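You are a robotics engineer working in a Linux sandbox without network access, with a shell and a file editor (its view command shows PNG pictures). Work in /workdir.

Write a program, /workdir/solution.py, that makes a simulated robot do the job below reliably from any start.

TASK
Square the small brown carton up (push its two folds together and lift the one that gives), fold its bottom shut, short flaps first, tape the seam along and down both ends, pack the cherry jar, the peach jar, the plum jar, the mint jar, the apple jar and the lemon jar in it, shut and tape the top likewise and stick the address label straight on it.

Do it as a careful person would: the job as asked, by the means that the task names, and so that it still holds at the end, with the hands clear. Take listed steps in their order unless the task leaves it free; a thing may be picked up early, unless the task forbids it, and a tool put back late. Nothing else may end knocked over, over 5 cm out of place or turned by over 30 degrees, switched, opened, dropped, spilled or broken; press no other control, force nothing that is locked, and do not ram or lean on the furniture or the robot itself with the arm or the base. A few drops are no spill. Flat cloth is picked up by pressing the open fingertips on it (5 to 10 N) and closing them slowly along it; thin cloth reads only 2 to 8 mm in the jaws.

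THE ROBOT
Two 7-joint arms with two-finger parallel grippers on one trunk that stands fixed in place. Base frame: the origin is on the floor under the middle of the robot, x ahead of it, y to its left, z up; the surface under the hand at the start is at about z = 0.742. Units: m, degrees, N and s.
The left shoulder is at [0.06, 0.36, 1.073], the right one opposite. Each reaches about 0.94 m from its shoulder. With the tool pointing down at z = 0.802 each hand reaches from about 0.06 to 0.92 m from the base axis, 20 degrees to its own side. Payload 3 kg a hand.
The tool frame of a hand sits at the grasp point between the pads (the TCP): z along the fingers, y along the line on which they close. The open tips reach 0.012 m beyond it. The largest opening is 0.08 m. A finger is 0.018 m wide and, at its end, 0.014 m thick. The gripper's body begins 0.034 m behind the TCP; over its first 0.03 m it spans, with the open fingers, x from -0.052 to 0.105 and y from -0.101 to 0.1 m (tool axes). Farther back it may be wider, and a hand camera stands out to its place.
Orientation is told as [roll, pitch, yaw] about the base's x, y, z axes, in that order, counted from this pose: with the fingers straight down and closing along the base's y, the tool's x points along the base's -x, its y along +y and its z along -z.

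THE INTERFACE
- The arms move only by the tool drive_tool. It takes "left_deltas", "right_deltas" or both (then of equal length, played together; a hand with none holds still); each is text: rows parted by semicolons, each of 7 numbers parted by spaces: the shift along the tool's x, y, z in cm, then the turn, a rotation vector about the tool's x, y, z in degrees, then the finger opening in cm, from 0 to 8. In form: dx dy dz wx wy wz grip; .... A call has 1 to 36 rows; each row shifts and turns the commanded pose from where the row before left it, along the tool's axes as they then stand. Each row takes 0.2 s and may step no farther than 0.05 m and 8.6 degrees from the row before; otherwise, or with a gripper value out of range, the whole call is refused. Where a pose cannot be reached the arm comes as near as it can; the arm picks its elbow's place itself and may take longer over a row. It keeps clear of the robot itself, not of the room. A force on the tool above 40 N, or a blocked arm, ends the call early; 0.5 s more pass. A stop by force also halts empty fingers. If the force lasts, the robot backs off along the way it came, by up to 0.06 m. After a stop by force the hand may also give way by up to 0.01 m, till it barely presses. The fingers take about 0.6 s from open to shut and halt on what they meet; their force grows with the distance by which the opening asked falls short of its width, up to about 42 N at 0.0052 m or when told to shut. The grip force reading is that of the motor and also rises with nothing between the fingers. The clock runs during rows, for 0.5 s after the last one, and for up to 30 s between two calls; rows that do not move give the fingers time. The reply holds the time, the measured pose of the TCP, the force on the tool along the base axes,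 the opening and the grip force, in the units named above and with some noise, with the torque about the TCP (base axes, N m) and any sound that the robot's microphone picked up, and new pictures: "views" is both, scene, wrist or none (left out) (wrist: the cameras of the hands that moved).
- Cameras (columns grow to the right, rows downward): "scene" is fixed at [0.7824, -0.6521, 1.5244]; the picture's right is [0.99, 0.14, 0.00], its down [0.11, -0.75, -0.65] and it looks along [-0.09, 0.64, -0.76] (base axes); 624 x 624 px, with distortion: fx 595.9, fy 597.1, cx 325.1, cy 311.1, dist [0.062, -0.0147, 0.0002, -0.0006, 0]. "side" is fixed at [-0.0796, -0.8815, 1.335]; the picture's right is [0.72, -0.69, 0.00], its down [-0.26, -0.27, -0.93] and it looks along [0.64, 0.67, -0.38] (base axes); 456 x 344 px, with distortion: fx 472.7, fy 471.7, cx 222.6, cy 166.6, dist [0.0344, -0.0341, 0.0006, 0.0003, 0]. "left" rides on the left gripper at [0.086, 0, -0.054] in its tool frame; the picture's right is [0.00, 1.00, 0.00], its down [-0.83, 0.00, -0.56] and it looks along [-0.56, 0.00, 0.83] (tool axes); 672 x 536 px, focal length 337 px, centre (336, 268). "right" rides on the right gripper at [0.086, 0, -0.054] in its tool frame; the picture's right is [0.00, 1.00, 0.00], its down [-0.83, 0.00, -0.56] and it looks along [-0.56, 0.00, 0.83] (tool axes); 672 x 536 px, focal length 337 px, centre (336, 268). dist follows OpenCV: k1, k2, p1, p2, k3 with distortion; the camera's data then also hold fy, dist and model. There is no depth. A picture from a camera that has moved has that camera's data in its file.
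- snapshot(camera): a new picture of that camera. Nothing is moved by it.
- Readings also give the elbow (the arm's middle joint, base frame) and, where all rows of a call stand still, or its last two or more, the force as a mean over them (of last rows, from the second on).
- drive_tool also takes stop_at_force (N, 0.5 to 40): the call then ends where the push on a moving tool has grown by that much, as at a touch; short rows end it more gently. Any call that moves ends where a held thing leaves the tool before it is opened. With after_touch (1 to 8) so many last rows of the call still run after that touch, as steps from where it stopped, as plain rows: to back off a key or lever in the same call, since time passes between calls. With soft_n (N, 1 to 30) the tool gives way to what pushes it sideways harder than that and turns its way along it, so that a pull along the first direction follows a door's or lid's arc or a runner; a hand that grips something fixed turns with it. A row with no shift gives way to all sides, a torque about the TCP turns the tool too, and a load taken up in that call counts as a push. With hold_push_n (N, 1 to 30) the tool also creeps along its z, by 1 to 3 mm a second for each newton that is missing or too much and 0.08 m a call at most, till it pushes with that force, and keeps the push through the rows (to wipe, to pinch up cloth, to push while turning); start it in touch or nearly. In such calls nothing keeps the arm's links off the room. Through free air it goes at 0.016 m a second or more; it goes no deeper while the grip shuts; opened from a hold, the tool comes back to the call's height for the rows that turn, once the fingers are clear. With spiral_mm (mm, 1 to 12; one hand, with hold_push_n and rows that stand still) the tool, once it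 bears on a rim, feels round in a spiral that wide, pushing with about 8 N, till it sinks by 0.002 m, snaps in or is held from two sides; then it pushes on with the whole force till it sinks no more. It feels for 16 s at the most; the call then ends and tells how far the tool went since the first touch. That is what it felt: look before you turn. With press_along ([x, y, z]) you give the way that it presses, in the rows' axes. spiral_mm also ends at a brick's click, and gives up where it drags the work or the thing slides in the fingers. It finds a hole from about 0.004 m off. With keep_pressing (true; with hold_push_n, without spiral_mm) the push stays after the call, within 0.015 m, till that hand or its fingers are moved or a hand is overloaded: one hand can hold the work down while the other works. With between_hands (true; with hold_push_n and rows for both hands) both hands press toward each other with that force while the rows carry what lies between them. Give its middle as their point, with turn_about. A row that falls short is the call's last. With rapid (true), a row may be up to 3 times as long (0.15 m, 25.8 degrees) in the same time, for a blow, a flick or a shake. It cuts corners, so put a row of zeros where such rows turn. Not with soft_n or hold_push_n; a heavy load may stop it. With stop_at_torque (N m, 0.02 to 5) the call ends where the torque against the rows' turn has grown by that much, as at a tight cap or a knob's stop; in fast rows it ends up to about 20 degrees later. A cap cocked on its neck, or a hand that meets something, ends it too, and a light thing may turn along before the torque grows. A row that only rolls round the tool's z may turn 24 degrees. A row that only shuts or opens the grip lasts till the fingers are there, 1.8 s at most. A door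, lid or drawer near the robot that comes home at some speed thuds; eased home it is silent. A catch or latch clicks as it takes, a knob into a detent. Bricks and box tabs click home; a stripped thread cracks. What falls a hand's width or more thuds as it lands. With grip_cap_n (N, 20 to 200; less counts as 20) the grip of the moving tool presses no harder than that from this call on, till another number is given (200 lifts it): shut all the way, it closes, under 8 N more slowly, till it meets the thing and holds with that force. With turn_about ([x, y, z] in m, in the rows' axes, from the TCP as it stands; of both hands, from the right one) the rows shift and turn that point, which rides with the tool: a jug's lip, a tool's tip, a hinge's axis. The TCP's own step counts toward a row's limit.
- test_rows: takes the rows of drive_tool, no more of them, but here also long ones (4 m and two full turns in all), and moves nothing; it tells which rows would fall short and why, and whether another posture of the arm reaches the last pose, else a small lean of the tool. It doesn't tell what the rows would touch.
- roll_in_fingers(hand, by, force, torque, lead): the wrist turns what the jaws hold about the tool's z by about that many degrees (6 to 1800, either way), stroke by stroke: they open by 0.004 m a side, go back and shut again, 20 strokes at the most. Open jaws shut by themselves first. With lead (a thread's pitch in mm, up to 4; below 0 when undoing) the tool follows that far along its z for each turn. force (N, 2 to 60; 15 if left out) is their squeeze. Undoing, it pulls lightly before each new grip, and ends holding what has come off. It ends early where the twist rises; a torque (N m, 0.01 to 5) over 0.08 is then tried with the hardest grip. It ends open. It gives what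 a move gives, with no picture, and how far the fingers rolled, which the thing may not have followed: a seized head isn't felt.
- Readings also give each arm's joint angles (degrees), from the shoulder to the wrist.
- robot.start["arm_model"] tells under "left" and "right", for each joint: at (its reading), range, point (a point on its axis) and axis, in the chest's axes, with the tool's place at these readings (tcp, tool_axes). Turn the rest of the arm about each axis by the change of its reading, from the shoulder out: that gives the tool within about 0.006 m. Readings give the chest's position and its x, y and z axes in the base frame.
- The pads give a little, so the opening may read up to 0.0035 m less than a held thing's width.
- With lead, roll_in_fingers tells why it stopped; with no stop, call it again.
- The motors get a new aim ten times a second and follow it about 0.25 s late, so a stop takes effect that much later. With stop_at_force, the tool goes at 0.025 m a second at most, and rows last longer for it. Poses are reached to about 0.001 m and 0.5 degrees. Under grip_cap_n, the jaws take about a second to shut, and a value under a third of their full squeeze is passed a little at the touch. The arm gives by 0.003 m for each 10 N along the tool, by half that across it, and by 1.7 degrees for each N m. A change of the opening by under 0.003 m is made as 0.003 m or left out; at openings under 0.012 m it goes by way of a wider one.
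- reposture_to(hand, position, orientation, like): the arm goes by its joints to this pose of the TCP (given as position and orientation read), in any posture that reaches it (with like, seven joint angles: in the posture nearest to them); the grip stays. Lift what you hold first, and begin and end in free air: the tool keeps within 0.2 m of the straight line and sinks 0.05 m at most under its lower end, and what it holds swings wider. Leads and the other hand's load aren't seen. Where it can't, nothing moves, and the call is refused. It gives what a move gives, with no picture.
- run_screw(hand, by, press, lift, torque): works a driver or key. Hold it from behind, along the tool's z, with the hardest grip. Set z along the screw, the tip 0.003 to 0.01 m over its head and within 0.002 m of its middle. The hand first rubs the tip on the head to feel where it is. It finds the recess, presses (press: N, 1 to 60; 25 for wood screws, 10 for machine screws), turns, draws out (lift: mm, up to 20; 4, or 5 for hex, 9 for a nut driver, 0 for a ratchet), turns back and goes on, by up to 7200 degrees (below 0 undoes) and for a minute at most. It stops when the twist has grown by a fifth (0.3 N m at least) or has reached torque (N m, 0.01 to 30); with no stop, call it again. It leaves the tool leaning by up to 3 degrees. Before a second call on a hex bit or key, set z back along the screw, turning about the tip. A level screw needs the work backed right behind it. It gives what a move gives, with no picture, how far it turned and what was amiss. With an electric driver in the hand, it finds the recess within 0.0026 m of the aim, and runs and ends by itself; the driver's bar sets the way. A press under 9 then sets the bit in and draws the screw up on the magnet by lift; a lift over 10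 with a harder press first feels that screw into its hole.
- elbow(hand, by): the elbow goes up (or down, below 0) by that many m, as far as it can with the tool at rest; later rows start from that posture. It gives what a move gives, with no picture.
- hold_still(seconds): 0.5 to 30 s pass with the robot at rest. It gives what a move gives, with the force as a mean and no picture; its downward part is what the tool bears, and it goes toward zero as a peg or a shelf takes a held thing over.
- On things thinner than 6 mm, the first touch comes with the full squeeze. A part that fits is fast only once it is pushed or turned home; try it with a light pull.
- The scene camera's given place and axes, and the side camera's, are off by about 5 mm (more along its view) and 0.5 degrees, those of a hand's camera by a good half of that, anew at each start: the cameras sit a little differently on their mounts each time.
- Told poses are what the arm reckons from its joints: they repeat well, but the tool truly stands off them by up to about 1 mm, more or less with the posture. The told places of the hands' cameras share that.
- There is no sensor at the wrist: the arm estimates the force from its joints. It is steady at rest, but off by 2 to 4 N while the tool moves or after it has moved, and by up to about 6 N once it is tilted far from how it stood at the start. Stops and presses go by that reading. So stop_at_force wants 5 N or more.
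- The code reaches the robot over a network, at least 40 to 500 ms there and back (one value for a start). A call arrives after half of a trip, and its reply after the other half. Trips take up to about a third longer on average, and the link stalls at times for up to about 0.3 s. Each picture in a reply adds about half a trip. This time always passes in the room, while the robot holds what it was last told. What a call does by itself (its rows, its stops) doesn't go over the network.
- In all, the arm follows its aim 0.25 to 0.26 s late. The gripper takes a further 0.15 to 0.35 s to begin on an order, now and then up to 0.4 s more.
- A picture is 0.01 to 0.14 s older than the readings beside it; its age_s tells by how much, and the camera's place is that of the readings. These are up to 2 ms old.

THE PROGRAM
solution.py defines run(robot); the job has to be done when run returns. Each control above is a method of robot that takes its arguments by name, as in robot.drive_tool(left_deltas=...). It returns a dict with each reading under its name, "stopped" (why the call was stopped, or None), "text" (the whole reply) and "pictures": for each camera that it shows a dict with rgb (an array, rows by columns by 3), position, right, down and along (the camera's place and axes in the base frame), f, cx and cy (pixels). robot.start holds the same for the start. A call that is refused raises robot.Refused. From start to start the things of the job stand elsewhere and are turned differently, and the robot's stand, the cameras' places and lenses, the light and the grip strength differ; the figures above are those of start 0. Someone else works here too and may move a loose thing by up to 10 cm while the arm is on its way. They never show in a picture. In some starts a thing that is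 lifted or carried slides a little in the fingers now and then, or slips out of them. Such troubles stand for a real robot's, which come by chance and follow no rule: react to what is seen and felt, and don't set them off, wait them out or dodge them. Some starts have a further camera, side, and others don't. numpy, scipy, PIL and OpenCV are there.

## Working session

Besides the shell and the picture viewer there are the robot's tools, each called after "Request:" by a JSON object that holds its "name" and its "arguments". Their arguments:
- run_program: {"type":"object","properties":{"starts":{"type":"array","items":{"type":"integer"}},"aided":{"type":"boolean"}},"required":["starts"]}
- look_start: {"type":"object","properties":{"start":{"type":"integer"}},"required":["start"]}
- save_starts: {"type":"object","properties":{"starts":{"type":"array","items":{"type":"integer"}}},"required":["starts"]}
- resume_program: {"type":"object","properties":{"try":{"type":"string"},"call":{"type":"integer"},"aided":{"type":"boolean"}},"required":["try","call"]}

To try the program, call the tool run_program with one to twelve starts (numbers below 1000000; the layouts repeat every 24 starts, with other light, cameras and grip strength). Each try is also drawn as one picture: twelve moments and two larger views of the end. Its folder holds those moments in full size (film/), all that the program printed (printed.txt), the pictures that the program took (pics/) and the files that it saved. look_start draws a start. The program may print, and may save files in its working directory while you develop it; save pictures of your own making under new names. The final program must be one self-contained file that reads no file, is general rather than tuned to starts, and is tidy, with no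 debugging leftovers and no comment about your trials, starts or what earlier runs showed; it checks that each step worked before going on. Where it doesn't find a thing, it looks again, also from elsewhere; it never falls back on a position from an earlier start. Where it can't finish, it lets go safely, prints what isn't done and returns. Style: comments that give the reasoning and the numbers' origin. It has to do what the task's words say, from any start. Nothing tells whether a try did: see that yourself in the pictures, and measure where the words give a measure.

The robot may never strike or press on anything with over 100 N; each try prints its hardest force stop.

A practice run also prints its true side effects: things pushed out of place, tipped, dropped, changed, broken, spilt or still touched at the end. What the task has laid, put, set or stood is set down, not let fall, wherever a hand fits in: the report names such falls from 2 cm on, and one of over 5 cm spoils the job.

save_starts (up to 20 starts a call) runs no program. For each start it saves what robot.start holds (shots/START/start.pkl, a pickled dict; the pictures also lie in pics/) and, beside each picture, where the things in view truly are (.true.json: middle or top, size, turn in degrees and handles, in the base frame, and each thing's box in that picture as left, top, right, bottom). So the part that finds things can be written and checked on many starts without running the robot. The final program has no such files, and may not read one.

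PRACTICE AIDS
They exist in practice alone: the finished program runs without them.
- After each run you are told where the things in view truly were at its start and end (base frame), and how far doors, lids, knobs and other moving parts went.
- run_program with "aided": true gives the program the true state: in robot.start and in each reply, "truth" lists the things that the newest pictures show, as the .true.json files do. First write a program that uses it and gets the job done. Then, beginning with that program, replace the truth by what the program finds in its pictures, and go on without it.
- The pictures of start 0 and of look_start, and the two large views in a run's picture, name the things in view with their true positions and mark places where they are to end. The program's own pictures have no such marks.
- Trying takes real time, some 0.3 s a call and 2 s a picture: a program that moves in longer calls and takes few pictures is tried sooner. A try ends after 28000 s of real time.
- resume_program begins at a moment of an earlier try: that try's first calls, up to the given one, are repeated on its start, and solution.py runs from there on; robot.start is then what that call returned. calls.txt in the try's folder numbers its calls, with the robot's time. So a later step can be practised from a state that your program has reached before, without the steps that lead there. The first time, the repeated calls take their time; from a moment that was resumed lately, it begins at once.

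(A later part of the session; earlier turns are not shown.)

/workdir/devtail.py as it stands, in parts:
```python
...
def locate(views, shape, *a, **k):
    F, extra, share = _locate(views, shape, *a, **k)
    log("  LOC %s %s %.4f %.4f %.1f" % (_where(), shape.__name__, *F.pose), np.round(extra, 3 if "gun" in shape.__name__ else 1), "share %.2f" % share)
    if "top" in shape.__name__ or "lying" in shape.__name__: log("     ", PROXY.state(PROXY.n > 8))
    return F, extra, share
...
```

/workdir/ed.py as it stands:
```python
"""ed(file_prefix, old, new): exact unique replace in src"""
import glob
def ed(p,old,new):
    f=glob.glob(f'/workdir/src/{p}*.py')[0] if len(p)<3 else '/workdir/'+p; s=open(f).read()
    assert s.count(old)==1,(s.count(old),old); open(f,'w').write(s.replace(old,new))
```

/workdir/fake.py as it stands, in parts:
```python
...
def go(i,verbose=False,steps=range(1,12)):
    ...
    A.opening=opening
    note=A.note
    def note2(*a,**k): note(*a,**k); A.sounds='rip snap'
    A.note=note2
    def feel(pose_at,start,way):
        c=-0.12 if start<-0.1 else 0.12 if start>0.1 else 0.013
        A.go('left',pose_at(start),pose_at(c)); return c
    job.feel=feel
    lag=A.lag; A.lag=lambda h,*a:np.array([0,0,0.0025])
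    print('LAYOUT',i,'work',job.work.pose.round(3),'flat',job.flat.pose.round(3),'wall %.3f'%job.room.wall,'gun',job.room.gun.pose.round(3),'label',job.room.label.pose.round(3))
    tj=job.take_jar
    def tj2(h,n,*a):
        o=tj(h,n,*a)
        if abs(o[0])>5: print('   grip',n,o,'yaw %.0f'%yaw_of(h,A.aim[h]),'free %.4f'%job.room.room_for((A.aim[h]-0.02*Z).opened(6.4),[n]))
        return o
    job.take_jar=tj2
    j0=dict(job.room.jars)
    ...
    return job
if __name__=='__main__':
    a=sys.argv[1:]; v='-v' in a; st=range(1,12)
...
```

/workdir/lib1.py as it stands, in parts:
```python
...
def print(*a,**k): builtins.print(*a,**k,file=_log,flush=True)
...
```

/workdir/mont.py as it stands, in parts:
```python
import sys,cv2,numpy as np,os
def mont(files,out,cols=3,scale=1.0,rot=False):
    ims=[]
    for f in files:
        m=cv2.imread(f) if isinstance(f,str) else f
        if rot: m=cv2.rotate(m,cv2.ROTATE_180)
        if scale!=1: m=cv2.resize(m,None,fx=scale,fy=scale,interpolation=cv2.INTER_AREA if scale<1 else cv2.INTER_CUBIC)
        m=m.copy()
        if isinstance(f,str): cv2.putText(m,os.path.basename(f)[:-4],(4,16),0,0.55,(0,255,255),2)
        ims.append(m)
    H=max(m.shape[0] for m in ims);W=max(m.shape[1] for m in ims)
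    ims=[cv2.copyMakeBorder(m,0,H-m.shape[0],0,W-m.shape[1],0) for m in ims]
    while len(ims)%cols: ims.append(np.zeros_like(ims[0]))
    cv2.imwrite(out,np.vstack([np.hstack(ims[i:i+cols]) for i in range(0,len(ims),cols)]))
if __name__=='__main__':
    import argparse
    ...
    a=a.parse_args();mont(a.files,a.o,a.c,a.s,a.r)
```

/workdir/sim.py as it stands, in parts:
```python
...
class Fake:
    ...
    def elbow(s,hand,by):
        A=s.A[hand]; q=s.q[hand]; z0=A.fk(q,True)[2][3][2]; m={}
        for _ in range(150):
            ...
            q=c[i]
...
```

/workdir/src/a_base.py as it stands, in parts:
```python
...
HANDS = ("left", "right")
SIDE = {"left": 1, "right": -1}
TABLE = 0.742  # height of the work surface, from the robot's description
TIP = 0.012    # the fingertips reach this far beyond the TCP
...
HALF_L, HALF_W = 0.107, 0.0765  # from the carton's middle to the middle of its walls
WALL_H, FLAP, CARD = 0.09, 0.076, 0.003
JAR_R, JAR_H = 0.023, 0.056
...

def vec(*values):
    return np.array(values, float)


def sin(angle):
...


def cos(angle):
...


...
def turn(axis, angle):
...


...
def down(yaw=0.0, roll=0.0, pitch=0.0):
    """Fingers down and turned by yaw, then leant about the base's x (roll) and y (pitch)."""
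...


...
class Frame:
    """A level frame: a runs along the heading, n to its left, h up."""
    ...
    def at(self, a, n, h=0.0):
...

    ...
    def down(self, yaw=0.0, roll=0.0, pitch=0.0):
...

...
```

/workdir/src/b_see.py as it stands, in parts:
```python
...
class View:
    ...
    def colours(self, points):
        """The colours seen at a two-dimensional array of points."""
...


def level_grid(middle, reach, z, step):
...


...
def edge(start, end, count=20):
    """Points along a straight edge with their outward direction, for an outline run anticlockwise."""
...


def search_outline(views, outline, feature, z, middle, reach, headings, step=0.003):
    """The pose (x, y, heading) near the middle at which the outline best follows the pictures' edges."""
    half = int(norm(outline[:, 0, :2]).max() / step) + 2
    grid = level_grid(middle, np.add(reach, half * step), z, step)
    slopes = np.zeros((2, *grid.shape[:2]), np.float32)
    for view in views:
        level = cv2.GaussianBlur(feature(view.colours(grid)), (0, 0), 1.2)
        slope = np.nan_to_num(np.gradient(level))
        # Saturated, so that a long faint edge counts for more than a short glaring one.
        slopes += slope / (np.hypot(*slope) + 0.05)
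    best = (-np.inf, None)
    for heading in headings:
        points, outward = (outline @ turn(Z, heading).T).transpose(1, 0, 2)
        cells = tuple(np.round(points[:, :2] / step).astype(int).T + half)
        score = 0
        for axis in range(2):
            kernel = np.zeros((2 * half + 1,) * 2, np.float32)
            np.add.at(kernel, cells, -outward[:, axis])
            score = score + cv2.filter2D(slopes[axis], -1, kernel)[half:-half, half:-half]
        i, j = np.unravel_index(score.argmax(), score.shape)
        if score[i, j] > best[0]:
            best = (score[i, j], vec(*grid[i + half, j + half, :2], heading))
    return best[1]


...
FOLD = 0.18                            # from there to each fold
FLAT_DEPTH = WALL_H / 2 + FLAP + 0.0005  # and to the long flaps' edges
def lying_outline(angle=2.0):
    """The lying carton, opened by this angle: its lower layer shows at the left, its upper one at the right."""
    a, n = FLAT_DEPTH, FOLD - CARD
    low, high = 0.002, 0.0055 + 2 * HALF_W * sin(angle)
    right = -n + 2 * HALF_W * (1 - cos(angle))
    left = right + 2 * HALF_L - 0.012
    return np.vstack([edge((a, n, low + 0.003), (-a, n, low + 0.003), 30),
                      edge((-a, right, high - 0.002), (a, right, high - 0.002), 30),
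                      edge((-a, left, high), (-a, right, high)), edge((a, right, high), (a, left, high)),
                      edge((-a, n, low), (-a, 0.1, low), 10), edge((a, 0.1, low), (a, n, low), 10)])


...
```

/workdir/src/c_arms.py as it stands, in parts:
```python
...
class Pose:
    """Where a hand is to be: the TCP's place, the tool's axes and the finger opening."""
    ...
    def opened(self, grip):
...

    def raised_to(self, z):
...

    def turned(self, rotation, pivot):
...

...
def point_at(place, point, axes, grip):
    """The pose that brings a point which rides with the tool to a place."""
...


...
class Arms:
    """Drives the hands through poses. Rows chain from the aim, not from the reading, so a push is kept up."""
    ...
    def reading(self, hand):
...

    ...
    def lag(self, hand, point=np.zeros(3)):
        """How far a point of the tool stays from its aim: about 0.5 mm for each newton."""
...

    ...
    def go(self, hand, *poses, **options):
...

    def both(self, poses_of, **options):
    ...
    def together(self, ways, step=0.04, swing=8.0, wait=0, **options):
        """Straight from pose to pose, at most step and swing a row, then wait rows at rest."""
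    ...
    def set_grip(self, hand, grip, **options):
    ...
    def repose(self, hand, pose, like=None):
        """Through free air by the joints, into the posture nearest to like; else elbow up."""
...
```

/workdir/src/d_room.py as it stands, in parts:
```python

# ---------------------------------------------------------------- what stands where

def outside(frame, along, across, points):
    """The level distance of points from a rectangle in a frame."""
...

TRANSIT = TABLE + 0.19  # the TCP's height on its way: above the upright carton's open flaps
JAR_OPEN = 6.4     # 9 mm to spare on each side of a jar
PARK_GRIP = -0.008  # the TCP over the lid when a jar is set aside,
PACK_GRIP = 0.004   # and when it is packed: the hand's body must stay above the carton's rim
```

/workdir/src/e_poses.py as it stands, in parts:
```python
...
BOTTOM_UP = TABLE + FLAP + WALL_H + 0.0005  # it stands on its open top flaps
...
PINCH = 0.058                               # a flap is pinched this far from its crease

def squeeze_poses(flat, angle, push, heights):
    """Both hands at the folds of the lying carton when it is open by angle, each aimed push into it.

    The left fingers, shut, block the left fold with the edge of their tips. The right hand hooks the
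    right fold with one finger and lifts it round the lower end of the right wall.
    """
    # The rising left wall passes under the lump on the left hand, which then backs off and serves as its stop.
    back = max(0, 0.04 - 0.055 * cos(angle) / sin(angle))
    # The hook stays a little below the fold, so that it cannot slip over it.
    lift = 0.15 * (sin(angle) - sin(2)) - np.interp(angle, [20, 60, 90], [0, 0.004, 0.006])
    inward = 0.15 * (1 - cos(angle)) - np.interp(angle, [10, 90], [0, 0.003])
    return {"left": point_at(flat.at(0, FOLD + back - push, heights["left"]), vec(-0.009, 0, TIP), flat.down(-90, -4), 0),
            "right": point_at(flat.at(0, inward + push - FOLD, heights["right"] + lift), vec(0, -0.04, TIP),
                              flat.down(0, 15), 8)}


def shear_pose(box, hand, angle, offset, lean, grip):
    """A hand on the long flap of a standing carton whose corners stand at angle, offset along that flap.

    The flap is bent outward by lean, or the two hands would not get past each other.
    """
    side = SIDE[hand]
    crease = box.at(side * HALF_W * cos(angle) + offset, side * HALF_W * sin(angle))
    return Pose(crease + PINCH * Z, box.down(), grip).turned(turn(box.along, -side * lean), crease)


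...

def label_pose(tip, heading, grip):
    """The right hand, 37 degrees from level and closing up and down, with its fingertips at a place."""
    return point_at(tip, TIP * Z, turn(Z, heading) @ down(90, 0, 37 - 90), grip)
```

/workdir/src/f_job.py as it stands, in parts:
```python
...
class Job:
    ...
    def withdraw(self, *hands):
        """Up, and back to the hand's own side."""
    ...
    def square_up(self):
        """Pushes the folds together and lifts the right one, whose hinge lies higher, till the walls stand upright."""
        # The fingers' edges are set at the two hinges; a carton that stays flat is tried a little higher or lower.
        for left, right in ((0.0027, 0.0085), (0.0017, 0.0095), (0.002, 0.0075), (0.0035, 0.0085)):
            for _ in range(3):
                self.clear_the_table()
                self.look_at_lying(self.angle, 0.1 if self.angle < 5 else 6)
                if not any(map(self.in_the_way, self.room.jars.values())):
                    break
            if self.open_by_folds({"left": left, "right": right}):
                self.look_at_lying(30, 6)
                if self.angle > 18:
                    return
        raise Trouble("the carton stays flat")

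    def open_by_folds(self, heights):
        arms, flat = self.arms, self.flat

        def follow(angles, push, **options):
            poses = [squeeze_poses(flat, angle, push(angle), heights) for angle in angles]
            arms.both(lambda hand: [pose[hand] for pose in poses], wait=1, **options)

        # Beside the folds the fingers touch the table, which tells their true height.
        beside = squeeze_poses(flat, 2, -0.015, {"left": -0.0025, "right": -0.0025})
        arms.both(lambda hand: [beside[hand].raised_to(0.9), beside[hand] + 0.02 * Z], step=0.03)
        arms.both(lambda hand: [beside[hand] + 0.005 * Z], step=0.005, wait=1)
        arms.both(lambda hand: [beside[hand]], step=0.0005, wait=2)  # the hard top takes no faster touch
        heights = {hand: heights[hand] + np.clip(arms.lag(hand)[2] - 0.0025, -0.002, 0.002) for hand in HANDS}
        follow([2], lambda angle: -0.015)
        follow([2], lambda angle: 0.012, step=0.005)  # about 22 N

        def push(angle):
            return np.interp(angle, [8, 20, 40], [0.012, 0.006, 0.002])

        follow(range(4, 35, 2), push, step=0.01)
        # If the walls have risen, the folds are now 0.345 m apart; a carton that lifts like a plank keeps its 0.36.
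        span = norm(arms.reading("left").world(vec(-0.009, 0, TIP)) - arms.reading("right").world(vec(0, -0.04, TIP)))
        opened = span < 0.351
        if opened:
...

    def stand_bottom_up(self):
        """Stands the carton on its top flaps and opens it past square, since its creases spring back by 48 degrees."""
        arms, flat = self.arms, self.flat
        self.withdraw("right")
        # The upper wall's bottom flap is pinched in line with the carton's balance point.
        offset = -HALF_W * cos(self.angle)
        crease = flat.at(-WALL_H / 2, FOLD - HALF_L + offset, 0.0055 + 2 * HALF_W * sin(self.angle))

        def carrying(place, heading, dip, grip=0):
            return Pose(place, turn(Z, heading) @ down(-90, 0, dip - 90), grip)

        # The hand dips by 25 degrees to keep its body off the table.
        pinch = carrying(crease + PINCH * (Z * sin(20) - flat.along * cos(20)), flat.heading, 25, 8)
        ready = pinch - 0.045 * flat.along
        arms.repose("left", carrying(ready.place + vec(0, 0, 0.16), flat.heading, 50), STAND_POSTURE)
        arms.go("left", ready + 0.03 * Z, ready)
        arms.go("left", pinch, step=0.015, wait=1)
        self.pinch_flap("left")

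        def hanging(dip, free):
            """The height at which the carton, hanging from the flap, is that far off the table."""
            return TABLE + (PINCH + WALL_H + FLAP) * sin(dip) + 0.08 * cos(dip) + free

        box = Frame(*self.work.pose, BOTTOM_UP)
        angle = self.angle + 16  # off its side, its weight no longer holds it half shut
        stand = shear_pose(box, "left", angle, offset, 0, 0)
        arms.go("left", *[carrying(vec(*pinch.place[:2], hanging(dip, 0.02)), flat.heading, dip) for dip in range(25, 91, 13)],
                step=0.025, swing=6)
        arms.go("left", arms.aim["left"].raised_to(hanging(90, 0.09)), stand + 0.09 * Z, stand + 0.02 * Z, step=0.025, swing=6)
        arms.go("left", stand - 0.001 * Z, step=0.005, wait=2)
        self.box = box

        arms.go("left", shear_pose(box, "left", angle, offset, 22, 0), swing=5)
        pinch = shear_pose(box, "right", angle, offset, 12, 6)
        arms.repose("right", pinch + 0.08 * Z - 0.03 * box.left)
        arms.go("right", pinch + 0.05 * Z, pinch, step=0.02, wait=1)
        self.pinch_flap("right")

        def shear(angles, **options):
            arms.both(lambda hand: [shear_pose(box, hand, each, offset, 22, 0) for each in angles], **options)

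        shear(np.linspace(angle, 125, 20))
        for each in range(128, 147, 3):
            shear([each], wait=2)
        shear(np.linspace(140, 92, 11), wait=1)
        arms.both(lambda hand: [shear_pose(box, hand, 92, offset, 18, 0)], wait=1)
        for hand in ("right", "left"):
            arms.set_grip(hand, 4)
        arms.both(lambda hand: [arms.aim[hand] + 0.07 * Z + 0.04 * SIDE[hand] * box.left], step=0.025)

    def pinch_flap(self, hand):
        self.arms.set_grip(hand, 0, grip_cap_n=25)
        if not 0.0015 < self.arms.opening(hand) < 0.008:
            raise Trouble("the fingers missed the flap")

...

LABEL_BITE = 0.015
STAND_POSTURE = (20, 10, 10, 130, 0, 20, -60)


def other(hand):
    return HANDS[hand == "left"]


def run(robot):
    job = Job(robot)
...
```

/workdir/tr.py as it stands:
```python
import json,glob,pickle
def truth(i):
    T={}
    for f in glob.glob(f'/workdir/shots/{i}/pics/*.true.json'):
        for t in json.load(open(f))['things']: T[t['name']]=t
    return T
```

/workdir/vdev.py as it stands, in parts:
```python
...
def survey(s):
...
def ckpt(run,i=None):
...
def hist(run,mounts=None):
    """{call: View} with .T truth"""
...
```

View /workdir/v/m.png

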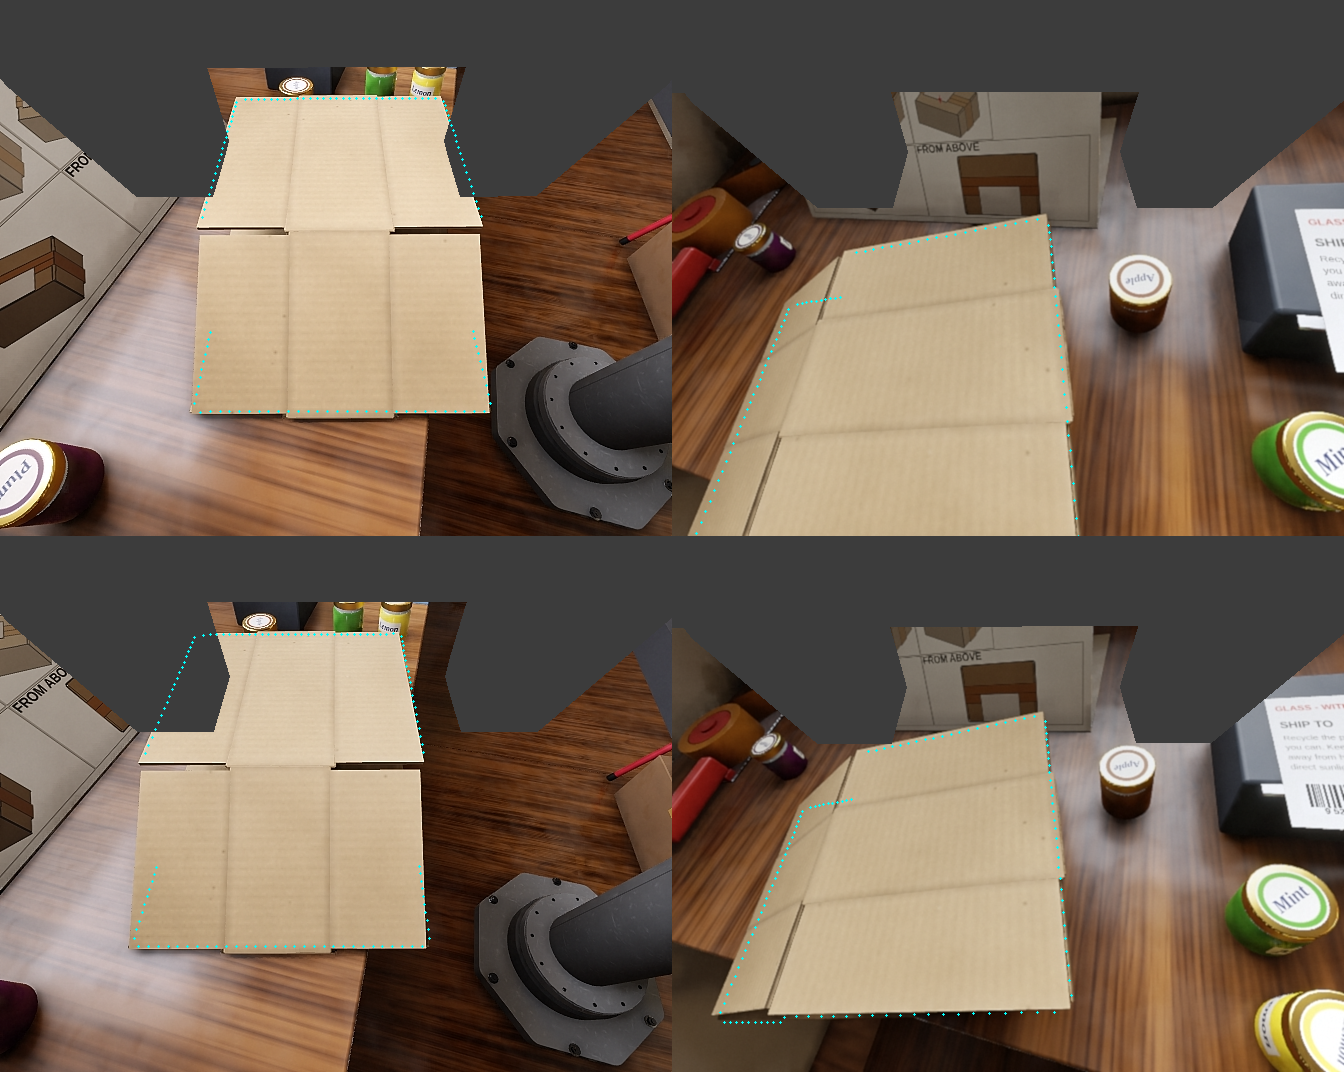

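```bash
cd /workdir; python3 - <<'E'
from tr import *; import numpy as np
for i in range(12,24):
    T=truth(i); print(i,[(k[19:],v.get('centre'),v.get('yaw')) for k,v in T.items() if 'carton' in k and 'leaf' not in k and 'centre' in v][:1])
E
```

```text
12 [('right top flap', [0.736, -0.043, 0.746], None)]
13 [('', [0.701, 0.035, 0.744], -79.0)]
14 [('', [0.635, 0.198, 0.744], -80.0)]
15 [('', [0.716, 0.075, 0.744], -98.0)]
16 [('', [0.662, 0.195, 0.744], -73.0)]
17 [('', [0.719, 0.103, 0.744], -98.0)]
18 [('', [0.71, 0.195, 0.744], -90.0)]
19 [('left bottom flap', [0.581, 0.114, 0.75], None)]
20 [('left bottom flap', [0.643, 0.121, 0.75], None)]
21 [('', [0.71, 0.195, 0.744], -90.0)]
22 [('left bottom flap', [0.638, 0.128, 0.75], None)]
23 [('', [0.71, 0.095, 0.744], -90.0)]
```

```bash
cd /workdir; python3 - <<'E'
from ed import ed
ed('b','''    """The lying carton, opened by this angle: its lower layer shows at the left, its upper one at the right."""
    a, n = FLAT_DEPTH, FOLD - CARD
    low, high = 0.002, 0.0055 + 2 * HALF_W * sin(angle)
    right = -n + 2 * HALF_W * (1 - cos(angle))
    left = right + 2 * HALF_L - 0.012
    return np.vstack([edge((a, n, low + 0.003), (-a, n, low + 0.003), 30),
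                      edge((-a, right, high - 0.002), (a, right, high - 0.002), 30),
                      edge((-a, left, high), (-a, right, high)), edge((a, right, high), (a, left, high)),
                      edge((-a, n, low), (-a, 0.1, low), 10), edge((a, 0.1, low), (a, n, low), 10)])
''','''    """The upper layer of the lying carton, opened by this angle: a level long wall and a sloping short one."""
    a, n = FLAT_DEPTH, FOLD - CARD
    short = a - np.interp(angle, [2, 10], [0, 0.0035])  # when flat, the longer flap shows from underneath
    low, high = 0.004, 0.0045 + 2 * HALF_W * sin(angle)
    right = -n + 2 * HALF_W * (1 - cos(angle))
    ridge = right + 2 * HALF_L - 0.008
    return np.vstack([edge((a, n, low), (-a, n, low), 30), edge((-a, right, high), (a, right, high), 30),
                      edge((-a, ridge, high), (-a, right, high)), edge((a, right, high), (a, ridge, high)),
                      edge((-short, n, low), (-short, ridge, high), 14), edge((short, ridge, high), (short, n, low), 14)])
''')
ed('b','''    grid = level_grid(middle, np.add(reach, half * step), z, step)
    slopes = np.zeros((2, *grid.shape[:2]), np.float32)
    for view in views:
        level = cv2.GaussianBlur(feature(view.colours(grid)), (0, 0), 1.2)
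        slope = np.nan_to_num(np.gradient(level))
        # Saturated, so that a long faint edge counts for more than a short glaring one.
        slopes += slope / (np.hypot(*slope) + 0.05)
    best = (-np.inf, None)
    for heading in headings:
        points, outward = (outline @ turn(Z, heading).T).transpose(1, 0, 2)
        cells = tuple(np.round(points[:, :2] / step).astype(int).T + half)
        score = 0
        for axis in range(2):
            kernel = np.zeros((2 * half + 1,) * 2, np.float32)
            np.add.at(kernel, cells, -outward[:, axis])
            score = score + cv2.filter2D(slopes[axis], -1, kernel)[half:-half, half:-half]
        i, j = np.unravel_index(score.argmax(), score.shape)
        if score[i, j] > best[0]:
            best = (score[i, j], vec(*grid[i + half, j + half, :2], heading))
    return best[1]
''','''    grid = level_grid(middle, np.add(reach, half * step), z, step)
    layers, scores = np.round(outline[:, 0, 2] / 0.015), [0] * len(headings)
    for layer in set(layers):  # the pictures are laid on each height that the outline has
        part = outline[layers == layer]
        slopes = np.zeros((2, *grid.shape[:2]), np.float32)
        for view in views:
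            level = cv2.GaussianBlur(feature(view.colours(grid + part[:, 0, 2].mean() * Z)), (0, 0), 1.2)
            slope = np.nan_to_num(np.gradient(level))
            # Saturated, so that a long faint edge counts for more than a short glaring one.
            slopes += slope / (np.hypot(*slope) + 0.05)
        for (index, heading), axis in product(enumerate(headings), range(2)):
            points, outward = (part @ turn(Z, heading).T).transpose(1, 0, 2)
            kernel = np.zeros((2 * half + 1,) * 2, np.float32)
            np.add.at(kernel, tuple(np.round(points[:, :2] / step).astype(int).T + half), -outward[:, axis])
            scores[index] += cv2.filter2D(slopes[axis], -1, kernel)[half:-half, half:-half]
    index, i, j = np.unravel_index(np.argmax(scores), np.shape(scores))
    return vec(*grid[i + half, j + half, :2], headings[index])
''')
E
cat > t1.py <<'E'
from vdev import *
import time
for run,sets in (('053_start1',[(55,56,2),(70,71,28),(75,76,28)]),('053_start0',None),('053_start7',None)):
    V=hist(run); k=list(V)
    sets=sets or [(k[-4],k[-3],2),(k[-2],k[-1],28)]
    fl=ckpt(run,1)['job']['flat']
    for a,b,ang in sets:
        t=time.time(); F,e,s=locate([V[a],V[b]],lying_outline,cardness,TABLE,fl.pose,0.12,18,[ang],[6 if ang>5 else 0.1]); print(run,F.pose,e,round(s,2),fl.pose,round(time.time()-t,2))
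for s in range(24,36,2):
    v,T=survey(s); t=time.time(); F,e,sh=locate(v,lying_outline,cardness,TABLE,(0.69,0.03,0),0.13,24); print(s,F.pose,round(sh,2),round(time.time()-t,2))
E
python3 t1.py
cat > t2.py <<'E'
from vdev import *
import sim,kin,itertools
def trial(x,y,h,twist,lift,dip0=25,pr=False):
    r=sim.Fake(wall=0.53+max(0,min(0.15,y+0.03)),q={'left':[4,-15,0,135,0,60,5],'right':[-20,-14,0,134,0,60,10]}); r.verbose=False
    M={}; 
    def say(m,tag):
        for k in m: M[k]=min(M.get(k,9),m[k])
        if 'FAIL' in tag: M['fail']=1
        if pr: print('   ',np.round(r.q['left']).astype(int))
    r.say=say
    A=Arms(r); flat=Frame(x,y,h,TABLE); off=-HALF_W*cos(28)
    def carrying(place,heading,dip): return Pose(place,turn(Z,heading)@turn(Y,dip-90)@turn(X,twist)@down(-90),0)
    crease=flat.at(-WALL_H/2,FOLD-HALF_L+off,0.077); p=crease+PINCH*(Z*sin(20)-flat.along*cos(20))
    pin=carrying(p,h,dip0); ready=pin-0.045*flat.along
    A.repose('left',carrying(ready.place+[0,0,.14],h,90))
    if lift: r.elbow('left',lift)
    A.go('left',carrying(ready.place+[0,0,.1],h,50),ready+.03*Z,ready,pin); qp=r.q['left'].copy()
    A.go('left',*[carrying(vec(*(p+flat.along*0.08*(d-25)/65)[:2],TABLE+.224*sin(d)+.08*cos(d)+.02),h,d) for d in range(25,91,13)])
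    box=Frame(0.614,0.03,20,BOTTOM_UP)
    def sp(a,l):
        s=shear_pose(box,'left',a,off,0,0); s=s.turned(turn(box.left,twist),s.place); return s.turned(turn(box.along,-l),s.place-PINCH*Z)
    A.go('left',sp(40,0)+.09*Z,sp(40,0),sp(40,22),sp(90,22),sp(150,22)); 
    return M,qp,r.q['left']
if __name__=='__main__':
  for twist in (0,10,20,30,-15,-30):
    print('twist',twist)
    for x,y,h in ((.71,-.03,0),(.659,.096,13),(.645,.03,1),(.732,.115,-9),(.687,-.045,13),(.65,.124,17),(.705,0,-8)):
        M,qp,qe=trial(x,y,h,twist,0); print('  ',x,y,h,*['%s %d'%(k,M[k]*1000) for k in('wall','llim','lq6','lz')],M.get('fail',''),np.round(qp).astype(int),np.round(qe).astype(int))
E
python3 t2.py
```

```text
053_start1 [ 0.6599  0.0971 13.3234] [2.948] 0.72 [ 0.6604  0.0977 13.3971] 0.33
053_start1 [ 0.6585  0.0992 13.765 ] [28.2814] 0.58 [ 0.6604  0.0977 13.3971] 0.7
053_start1 [ 0.6582  0.0993 13.5506] [28.4002] 0.65 [ 0.6604  0.0977 13.3971] 0.71
053_start0 [ 0.7752 -0.0252 -0.3204] [1.9256] 0.33 [ 0.7107 -0.0301 -0.2145] 0.39
053_start0 [ 0.7095 -0.0294 -0.2171] [28.1764] 0.67 [ 0.7107 -0.0301 -0.2145] 0.67
053_start7 [ 0.7771 -0.0021 -8.7308] [1.9091] 0.3 [ 0.7311  0.1148 -9.4533] 0.37
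053_start7 [ 0.7294  0.1166 -9.2953] [28.1401] 0.69 [ 0.7311  0.1148 -9.4533] 0.71
24 [ 0.712  -0.0291 -0.529 ] 0.54 0.41
26 [0.6471 0.0336 0.9931] 0.59 0.49
28 [0.7213 0.0365 0.3072] 0.55 0.44
30 [ 0.6598  0.1031 14.5515] 0.67 0.4
32 [ 0.6704  0.0276 -0.7431] 0.47 0.4
34 [ 0.683   0.1089 16.0635] 0.46 0.45
twist 0
   0.71 -0.03 0 wall 59 llim 30 lq6 15 lz 20  [  71   42  -33  110 -115   29   71] [ 40  -1  -1 143  32  22  30]
   0.659 0.096 13 wall 185 llim 30 lq6 21 lz 20  [  45   27   -6  130 -114   50   68] [ 32  -1   6 143  32  22  30]
   0.645 0.03 1 wall 119 llim 30 lq6 20 lz 20  [  49   27   -8  129 -125   47   71] [ 35  -1   4 143  32  22  30]
   0.732 0.115 -9 wall 125 llim 3 lq6 -30 lz 20 1 [  31   29   -8  125 -160   39   84] [ 88  -2 -50 144  29  21  32]
   0.687 -0.045 13 wall 59 llim 30 lq6 21 lz 20  [ 74  44 -30 107 -86  39  54] [ 41  -1  -3 143  32  22  30]
   0.65 0.124 17 wall 209 llim 30 lq6 21 lz 20  [  41   25   -2  132 -112   53   67] [ 31  -1   8 143  32  22  30]
   0.705 0 -8 wall 89 llim 25 lq6 4 lz 20  [  60   35  -25  117 -139   33   81] [ 38  -1   1 143  32  22  30]
twist 10
   0.71 -0.03 0 wall 59 llim 35 lq6 31 lz 18  [ 67  41 -27 109 -98  38  54] [ 39   1  -4 138  39  35  22]
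   0.659 0.096 13 wall 185 llim 35 lq6 34 lz 18  [ 49  29  -7 126 -99  55  59] [ 33   1   2 138  38  35  22]
   0.645 0.03 1 wall 119 llim 35 lq6 34 lz 18  [  52   29   -8  127 -109   51   61] [ 35   1   0 138  38  35  22]
   0.732 0.115 -9 wall 204 llim 22 lq6 12 lz 18  [  37   29  -11  124 -141   40   72] [ 32   1   3 138  38  35  22]
   0.687 -0.045 13 wall 59 llim 35 lq6 34 lz 18  [ 71  46 -25 102 -74  49  44] [ 40   1  -5 138  39  35  22]
   0.65 0.124 17 wall 209 llim 35 lq6 34 lz 18  [ 46  28  -4 128 -97  58  59] [ 32   1   3 138  38  35  22]
   0.705 0 -8 wall 89 llim 35 lq6 22 lz 18  [  57   35  -20  117 -120   38   65] [ 37   1  -2 138  38  35  22]
twist 20
   0.71 -0.03 0 wall 59 llim 39 lq6 44 lz 16  [ 67  43 -24 106 -83  46  44] [ 37   4  -6 133  42  48  17]
   0.659 0.096 13 wall 185 llim 39 lq6 47 lz 16  [ 53  32  -9 122 -86  60  52] [ 33   4  -2 133  42  47  17]
   0.645 0.03 1 wall 119 llim 39 lq6 47 lz 16  [ 56  31 -10 123 -94  56  53] [ 35   4  -4 133  42  48  17]
   0.732 0.115 -9 wall 204 llim 39 lq6 27 lz 16  [  40   31  -11  123 -125   45   61] [ 31   4   1 133  41  47  18]
   0.687 -0.045 13 wall 59 llim 39 lq6 47 lz 16  [ 71  49 -23  96 -62  59  36] [ 38   4  -7 133  42  48  17]
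   0.65 0.124 17 wall 209 llim 39 lq6 47 lz 16  [ 50  31  -7 123 -84  63  52] [ 32   4  -1 133  41  47  17]
   0.705 0 -8 wall 89 llim 39 lq6 36 lz 16  [  59   37  -19  115 -104   44   53] [ 36   4  -5 133  42  48  17]
twist 30
   0.71 -0.03 0 wall 59 llim 16 lq6 55 lz 14 1 [ 68  47 -24 100 -70  56  36] [ 33   8  -5 128  44  60  14]
   0.659 0.096 13 wall 185 llim 39 lq6 60 lz 14  [ 56  36 -11 116 -73  67  45] [ 33   8  -5 127  44  60  14]
   0.645 0.03 1 wall 119 llim 39 lq6 59 lz 14  [ 60  35 -11 118 -81  63  46] [ 35   8  -7 127  44  60  14]
   0.732 0.115 -9 wall 204 llim 39 lq6 40 lz 14  [  43   33  -12  121 -109   51   53] [ 29   8  -2 128  43  60  14]
   0.687 -0.045 13 wall 59 llim 25 lq6 59 lz 14 1 [ 71  55 -23  86 -53  70  29] [ 30   8  -2 128  43  60  14]
   0.65 0.124 17 wall 209 llim 39 lq6 60 lz 14  [ 54  35  -9 117 -72  69  46] [ 32   8  -4 128  44  60  14]
   0.705 0 -8 wall 89 llim 39 lq6 48 lz 14  [ 61  40 -19 111 -89  51  44] [ 34   8  -6 127  44  60  14]
twist -15
   0.71 -0.03 0 wall 59 llim 3 lq6 -30 lz 26 1 [101  85 -70 123 -10 -30   8] [ 30  -1   7 149  -9   6  69]
   0.659 0.096 13 wall 185 llim 24 lq6 5 lz 17  [  47   25  -11  133 -139   45   85] [ 26  -2  11 149  -9   6  69]
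   0.645 0.03 1 wall 80 llim 3 lq6 -30 lz 17 1 [  61   28  -22  131 -150   40   94] [118  -8 -86 147 -41   9  93]
   0.732 0.115 -9 wall 204 llim 3 lq6 0 lz 32 1 [  83   52  -60  127  161   46 -206] [133  53 -92 141  87  44   6]
   0.687 -0.045 13 wall 59 llim 3 lq6 -30 lz 17 1 [106  96 -84 109 -67 -22  79] [ 89  -2 -53 149 -19   6  76]
   0.65 0.124 17 wall 209 llim 24 lq6 5 lz 17  [  36   23   -1  136 -136   49   82] [ 22  -2  16 149  -8   6  68]
   0.705 0 -8 wall 89 llim 3 lq6 -30 lz 46 1 [ 96  68 -61 129   4 -30 -25] [ 14  -2  24 149  -7   6  67]
twist -30
   0.71 -0.03 0 wall 59 llim 3 lq6 -30 lz 48 1 [ 95  64 -63 125  -8 -30 -16] [130  15 -96 148 -52   0 116]
   0.659 0.096 13 wall 185 llim 3 lq6 0 lz 53 1 [  89   40  -58  132  161   36 -206] [132  34 -80 144  72   7  18]
   0.645 0.03 1 wall 119 llim 3 lq6 2 lz 42 1 [  94   43  -58  132  161   43 -206] [134  43 -82 143  81  15  13]
   0.732 0.115 -9 wall 204 llim 3 lq6 20 lz 14 1 [  82   57  -61  131  160   67 -205] [137  70 -88 143  95  39  12]
   0.687 -0.045 13 wall 59 llim 3 lq6 -30 lz 19 1 [106  92 -73 122  -9 -30  21] [130  15 -96 148 -52   0 116]
   0.65 0.124 17 wall 209 llim 3 lq6 -2 lz 57 1 [  90   38  -60  134  161   35 -206] [133  36 -80 144  74   8  16]
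   0.705 0 -8 wall 89 llim 3 lq6 8 lz 24 1 [  86   51  -55  123  161   50 -206] [135  53 -85 143  88  24  11]
```

```bash
cd /workdir; python3 - <<'E'
from ed import ed
import re
ed('f','''((0.0027, 0.0085), (0.0017, 0.0095), (0.002, 0.0075), (0.0035, 0.0085))''','''((0.0034, 0.0095), (0.0027, 0.0085), (0.0042, 0.0105), (0.0027, 0.0105))''')
ed('f','''        # Beside the folds the fingers touch the table, which tells their true height.
        beside = squeeze_poses(flat, 2, -0.015, {"left": -0.0025, "right": -0.0025})
        arms.both(lambda hand: [beside[hand].raised_to(0.9), beside[hand] + 0.02 * Z], step=0.03)
        arms.both(lambda hand: [beside[hand] + 0.005 * Z], step=0.005, wait=1)
        arms.both(lambda hand: [beside[hand]], step=0.0005, wait=2)  # the hard top takes no faster touch
        heights = {hand: heights[hand] + np.clip(arms.lag(hand)[2] - 0.0025, -0.002, 0.002) for hand in HANDS}
        follow([2], lambda angle: -0.015)
        follow([2], lambda angle: 0.012, step=0.005)  # about 22 N
''','''        beside = squeeze_poses(flat, 2, -0.015, heights)
        arms.both(lambda hand: [beside[hand].raised_to(0.9), beside[hand] + 0.015 * Z], step=0.03)
        follow([2], lambda angle: -0.015, step=0.004)
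        follow([2], lambda angle: 0.012, step=0.004)  # about 22 N
''')
s=open('src/f_job.py').read()
a=s.index('    def stand_bottom_up'); b=s.index('    def pinch_flap')
s=s[:a]+'''    def stand_bottom_up(self):
        """Stands the carton on its top flaps and opens it past square, since its creases spring back by 48 degrees."""
        arms, flat = self.arms, self.flat
        self.withdraw("right")
        # The upper wall's bottom flap is pinched in line with the carton's balance point.
        offset = -HALF_W * cos(self.angle)
        crease = flat.at(-WALL_H / 2, FOLD - HALF_L + offset, 0.0055 + 2 * HALF_W * sin(self.angle))

        def carrying(place, dip, grip=0):
            return Pose(place, flat.down(-90, PINCH_TWIST, dip - 90), grip)

        # The hand dips by 25 degrees to keep its body off the table. The carton gives way by 6 mm as the flap bends up.
        pinch = carrying(crease + (PINCH - 0.006) * (Z * sin(20) - flat.along * cos(20)), 25, 8)
        ready = pinch - 0.05 * flat.along
        arms.repose("left", carrying(ready.place + 0.14 * Z, 90))
        arms.go("left", carrying(ready.place + 0.1 * Z, 50, 8), ready + 0.03 * Z, ready)
        arms.go("left", pinch, step=0.015, wait=1)
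        self.pinch_flap("left")

        def hanging(dip, free):
            """The carton hangs from the flap that far off the table, and over the place where it lay."""
            height = TABLE + (PINCH + WALL_H + FLAP) * sin(dip) + 0.08 * cos(dip) + free
            return carrying(vec(*(pinch.place + flat.along * (dip - 25) / 700)[:2], height), dip)

        box = Frame(*self.work.pose, BOTTOM_UP)
        angle = 39  # it was opened to 88, and off its side its weight no longer holds it shut
        stand = shear_pose(box, "left", angle, offset, 0)
        arms.go("left", *[hanging(dip, 0.02) for dip in range(25, 91, 13)], step=0.025, swing=6)
        arms.go("left", hanging(90, 0.085), stand + 0.085 * Z, stand + 0.02 * Z, step=0.025, swing=6)
        arms.go("left", stand - 0.003 * Z, step=0.004, wait=2)
        reach = np.clip(arms.reading("left").place[2] - BOTTOM_UP, PINCH - 0.004, PINCH + 0.01)
        self.box = box

        def shear(angles, lean=22, hands=HANDS, **options):
            arms.together({hand: [shear_pose(box, hand, each, offset, lean, reach) for each in angles] for hand in hands},
                          **options)

        shear([angle], hands=["left"], swing=5)
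        pinch = shear_pose(box, "right", angle, offset, 12, reach).opened(8)
        above = pinch + 0.012 * box.left  # over the flap while it is still upright
        arms.repose("right", above + 0.08 * Z - 0.03 * box.left)
        arms.go("right", above + 0.045 * Z, above, step=0.015, wait=1)
        arms.go("right", pinch)
        self.pinch_flap("right")
        # The corners open no farther than 135 degrees; there the hands begin to lag.
        shear(np.linspace(angle, 125, 20))
        for each in range(128, 156, 3):
            shear([each], wait=2)
            if (arms.lag("left") - arms.lag("right")) @ box.along > 0.003:
                break
        shear(np.linspace(each, 92, 12))
        shear([92], lean=18, wait=1)
        for hand in ("right", "left"):
            arms.set_grip(hand, 4)
        arms.both(lambda hand: [arms.aim[hand] + 0.07 * Z + 0.04 * SIDE[hand] * box.left], step=0.025)

'''+s[b:]
s=s.replace('STAND_POSTURE = (20, 10, 10, 130, 0, 20, -60)\n','').replace('LABEL_BITE = 0.015\n\n\n','')
s=s.replace('''def other(hand):
    return HANDS[hand == "left"]


''','')
open('src/f_job.py','w').write(s)
ed('a','''def vec(*values):''','''def other(hand):
    return HANDS[hand == "left"]


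def vec(*values):''')
ed('e','''def shear_pose(box, hand, angle, offset, lean, grip):''','''def shear_pose(box, hand, angle, offset, lean, reach=PINCH):''')
ed('e','''    return Pose(crease + PINCH * Z, box.down(), grip).turned''','''    return Pose(crease + reach * Z, box.down(pitch=PINCH_TWIST), 0).turned''')
ed('e','''crease


def squeeze''','''crease
PINCH_TWIST = 15                            # the hand's slant in the flap's plane, which keeps the wrist off its singularity


def squeeze''')
ed('e','''def label_pose(''','''LABEL_BITE = 0.015  # how far the fingertips reach over the label's end


def label_pose(''')
s=open('src/d_room.py').read()
i=s.index('\n\nTRANSIT ='); c=s[i:].strip('\n'); s=s[:i]
s=s.replace('what stands where\n\n','what stands where\n\n'+'''TRANSIT = TABLE + 0.19  # the TCP's height on its way: above the upright carton's open flaps
JAR_OPEN = 6.4          # 9 mm to spare on each side of a jar
PARK_GRIP = -0.008      # the TCP over the lid when a jar is set aside,
PACK_GRIP = 0.004       # and when it is packed: the hand's body must stay above the carton's rim
'''+'\n\n')
open('src/d_room.py','w').write(s)
E
sed -i 's/lag=A.lag; A.lag=lambda h,\*a:np.array(\[0,0,0.0025\])/pass/' fake.py; python3 fake.py 0 1 5 7 2>&1 | cut -c1-200
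```

```text
LAYOUT 0 work [ 0.613  0.02  20.   ] flat [ 0.71  -0.031 -0.016] wall 0.537 gun [0.669 0.314 8.761] label [ 0.759 -0.396 -0.129]
   grip lemon (20, -0.008) yaw 4 free 0.0111
   parked ch 0.65,0.21>0.59,0.36 pe 0.74,0.18>0.59,0.43 pl 0.81,0.21>0.66,0.40 ap 0.67,-0.26>0.59,-0.25 le 0.90,-0.30>0.59,-0.32
  stand_bottom_up:1085 l FAIL LEFT ROW 2 lq4 26 l[46,22,-22,101,20,70,36]
LAYOUT 1 work [ 0.613  0.03  20.   ] flat [ 0.658  0.096 13.249] wall 0.684 gun [0.71  0.482 6.594] label [ 0.76  -0.247 -0.168]
   grip lemon (32, 0.004) yaw 7 free 0.0103
   parked ch 0.62,0.36>0.59,0.47 pe 0.72,0.38>0.59,0.54 ap 0.76,-0.11>0.59,-0.22 le 0.90,-0.15>0.59,-0.29
LAYOUT 5 work [ 0.613  0.02  20.   ] flat [ 0.687 -0.045 12.438] wall 0.535 gun [0.757 0.335 5.804] label [ 0.782 -0.393 -1.461]
   grip plum (12, -0.008) yaw -11 free 0.0197
   parked ch 0.71,0.18>0.59,0.39 pe 0.63,0.23>0.59,0.32 pl 0.86,0.21>0.68,0.27 ap 0.71,-0.26>0.64,-0.28 le 0.79,-0.29>0.59,-0.41
  stand_bottom_up:1072 l arms -6 l[74,44,-22,104,-68,57,42]
  stand_bottom_up:1084 l arms -9 l[37,53,-3,49,-8,89,-42]
  stand_bottom_up:1085 l FAIL LEFT ROW 2 lq4 26 l[41,22,-17,101,18,70,37]
LAYOUT 7 work [ 0.613  0.03  20.   ] flat [ 0.732  0.115 -9.239] wall 0.690 gun [0.733 0.478 0.907] label [ 0.766 -0.25   2.627]
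   grip mint (24, 0.004) yaw -19 free 0.0035
  open_by_folds:1049 lr lenv 0 l[-4,54,5,84,-1,43,-99] r[30,62,8,48,5,60,40]
  open_by_folds:1050 lr lenv 0 l[-1,53,6,85,-1,42,-96] r[18,48,9,88,9,36,26]
  open_by_folds:1053 lr lenv 1 l[-3,53,5,85,-1,43,-98] r[16,45,10,92,10,35,24]
   parked ch 0.65,0.38>0.59,0.24 pe 0.73,0.36>0.59,0.31 pl 0.82,0.38>0.59,0.38 mi 0.90,-0.19>0.76,-0.12 ap 0.67,-0.09>0.59,-0.22
```

```bash
cd /workdir; python3 - <<'E'
from ed import ed
ed('f','''        def hanging(dip, free):
            """The carton hangs from the flap that far off the table, and over the place where it lay."""
            height = TABLE + (PINCH + WALL_H + FLAP) * sin(dip) + 0.08 * cos(dip) + free
            return carrying(vec(*(pinch.place + flat.along * (dip - 25) / 700)[:2], height), dip)
''','''        def hanging(dip):
            """The carton is above the jars by the time that it swings out of the place where it lay."""
            free = np.interp(dip, [25, 64], [0.015, JAR_H + 0.012])
            return carrying(vec(*pinch.place[:2], TABLE + free + (PINCH + WALL_H + FLAP) * sin(dip) + 0.09 * cos(dip)), dip)
''')
ed('f','''        arms.go("left", *[hanging(dip, 0.02) for dip in range(25, 91, 13)], step=0.025, swing=6)
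        arms.go("left", hanging(90, 0.085), stand + 0.085 * Z, stand + 0.02 * Z, step=0.025, swing=6)
''','''        arms.go("left", *map(hanging, range(25, 91, 13)), stand + (JAR_H + 0.016) * Z, stand + 0.02 * Z, step=0.025, swing=6)
''')
ed('f','''            y = min(self.work.origin[1] + 0.3 * SIDE[hand], self.room.wall - 0.22)
''','''            y = min(self.work.origin[1] + 0.38 * SIDE[hand], self.room.wall - 0.22)
''')
ed('e','''    return {"left": point_at(flat.at(0, FOLD + back - push, heights["left"]), vec(-0.009, 0, TIP), flat.down(-90, -4), 0),
''','''    blocker = flat.down(-90, np.interp(angle, [10, 30], [-4, 0]))  # once upright, its camera clears the tape gun
    return {"left": point_at(flat.at(0, FOLD + back - push, heights["left"]), vec(-0.009, 0, TIP), blocker, 0),
''')
ed('f','''arms.aim[hand] + 0.025 * SIDE[hand] * flat.left + 0.003 * Z]''','''arms.aim[hand] + 0.02 * SIDE[hand] * flat.left + 0.005 * Z]''')
E
python3 fake.py 0 5 7 2>&1 | cut -c1-200 | grep -v "parked\|grip\|LAYOUT"; ./mk 5
```

```text
(no output)
```

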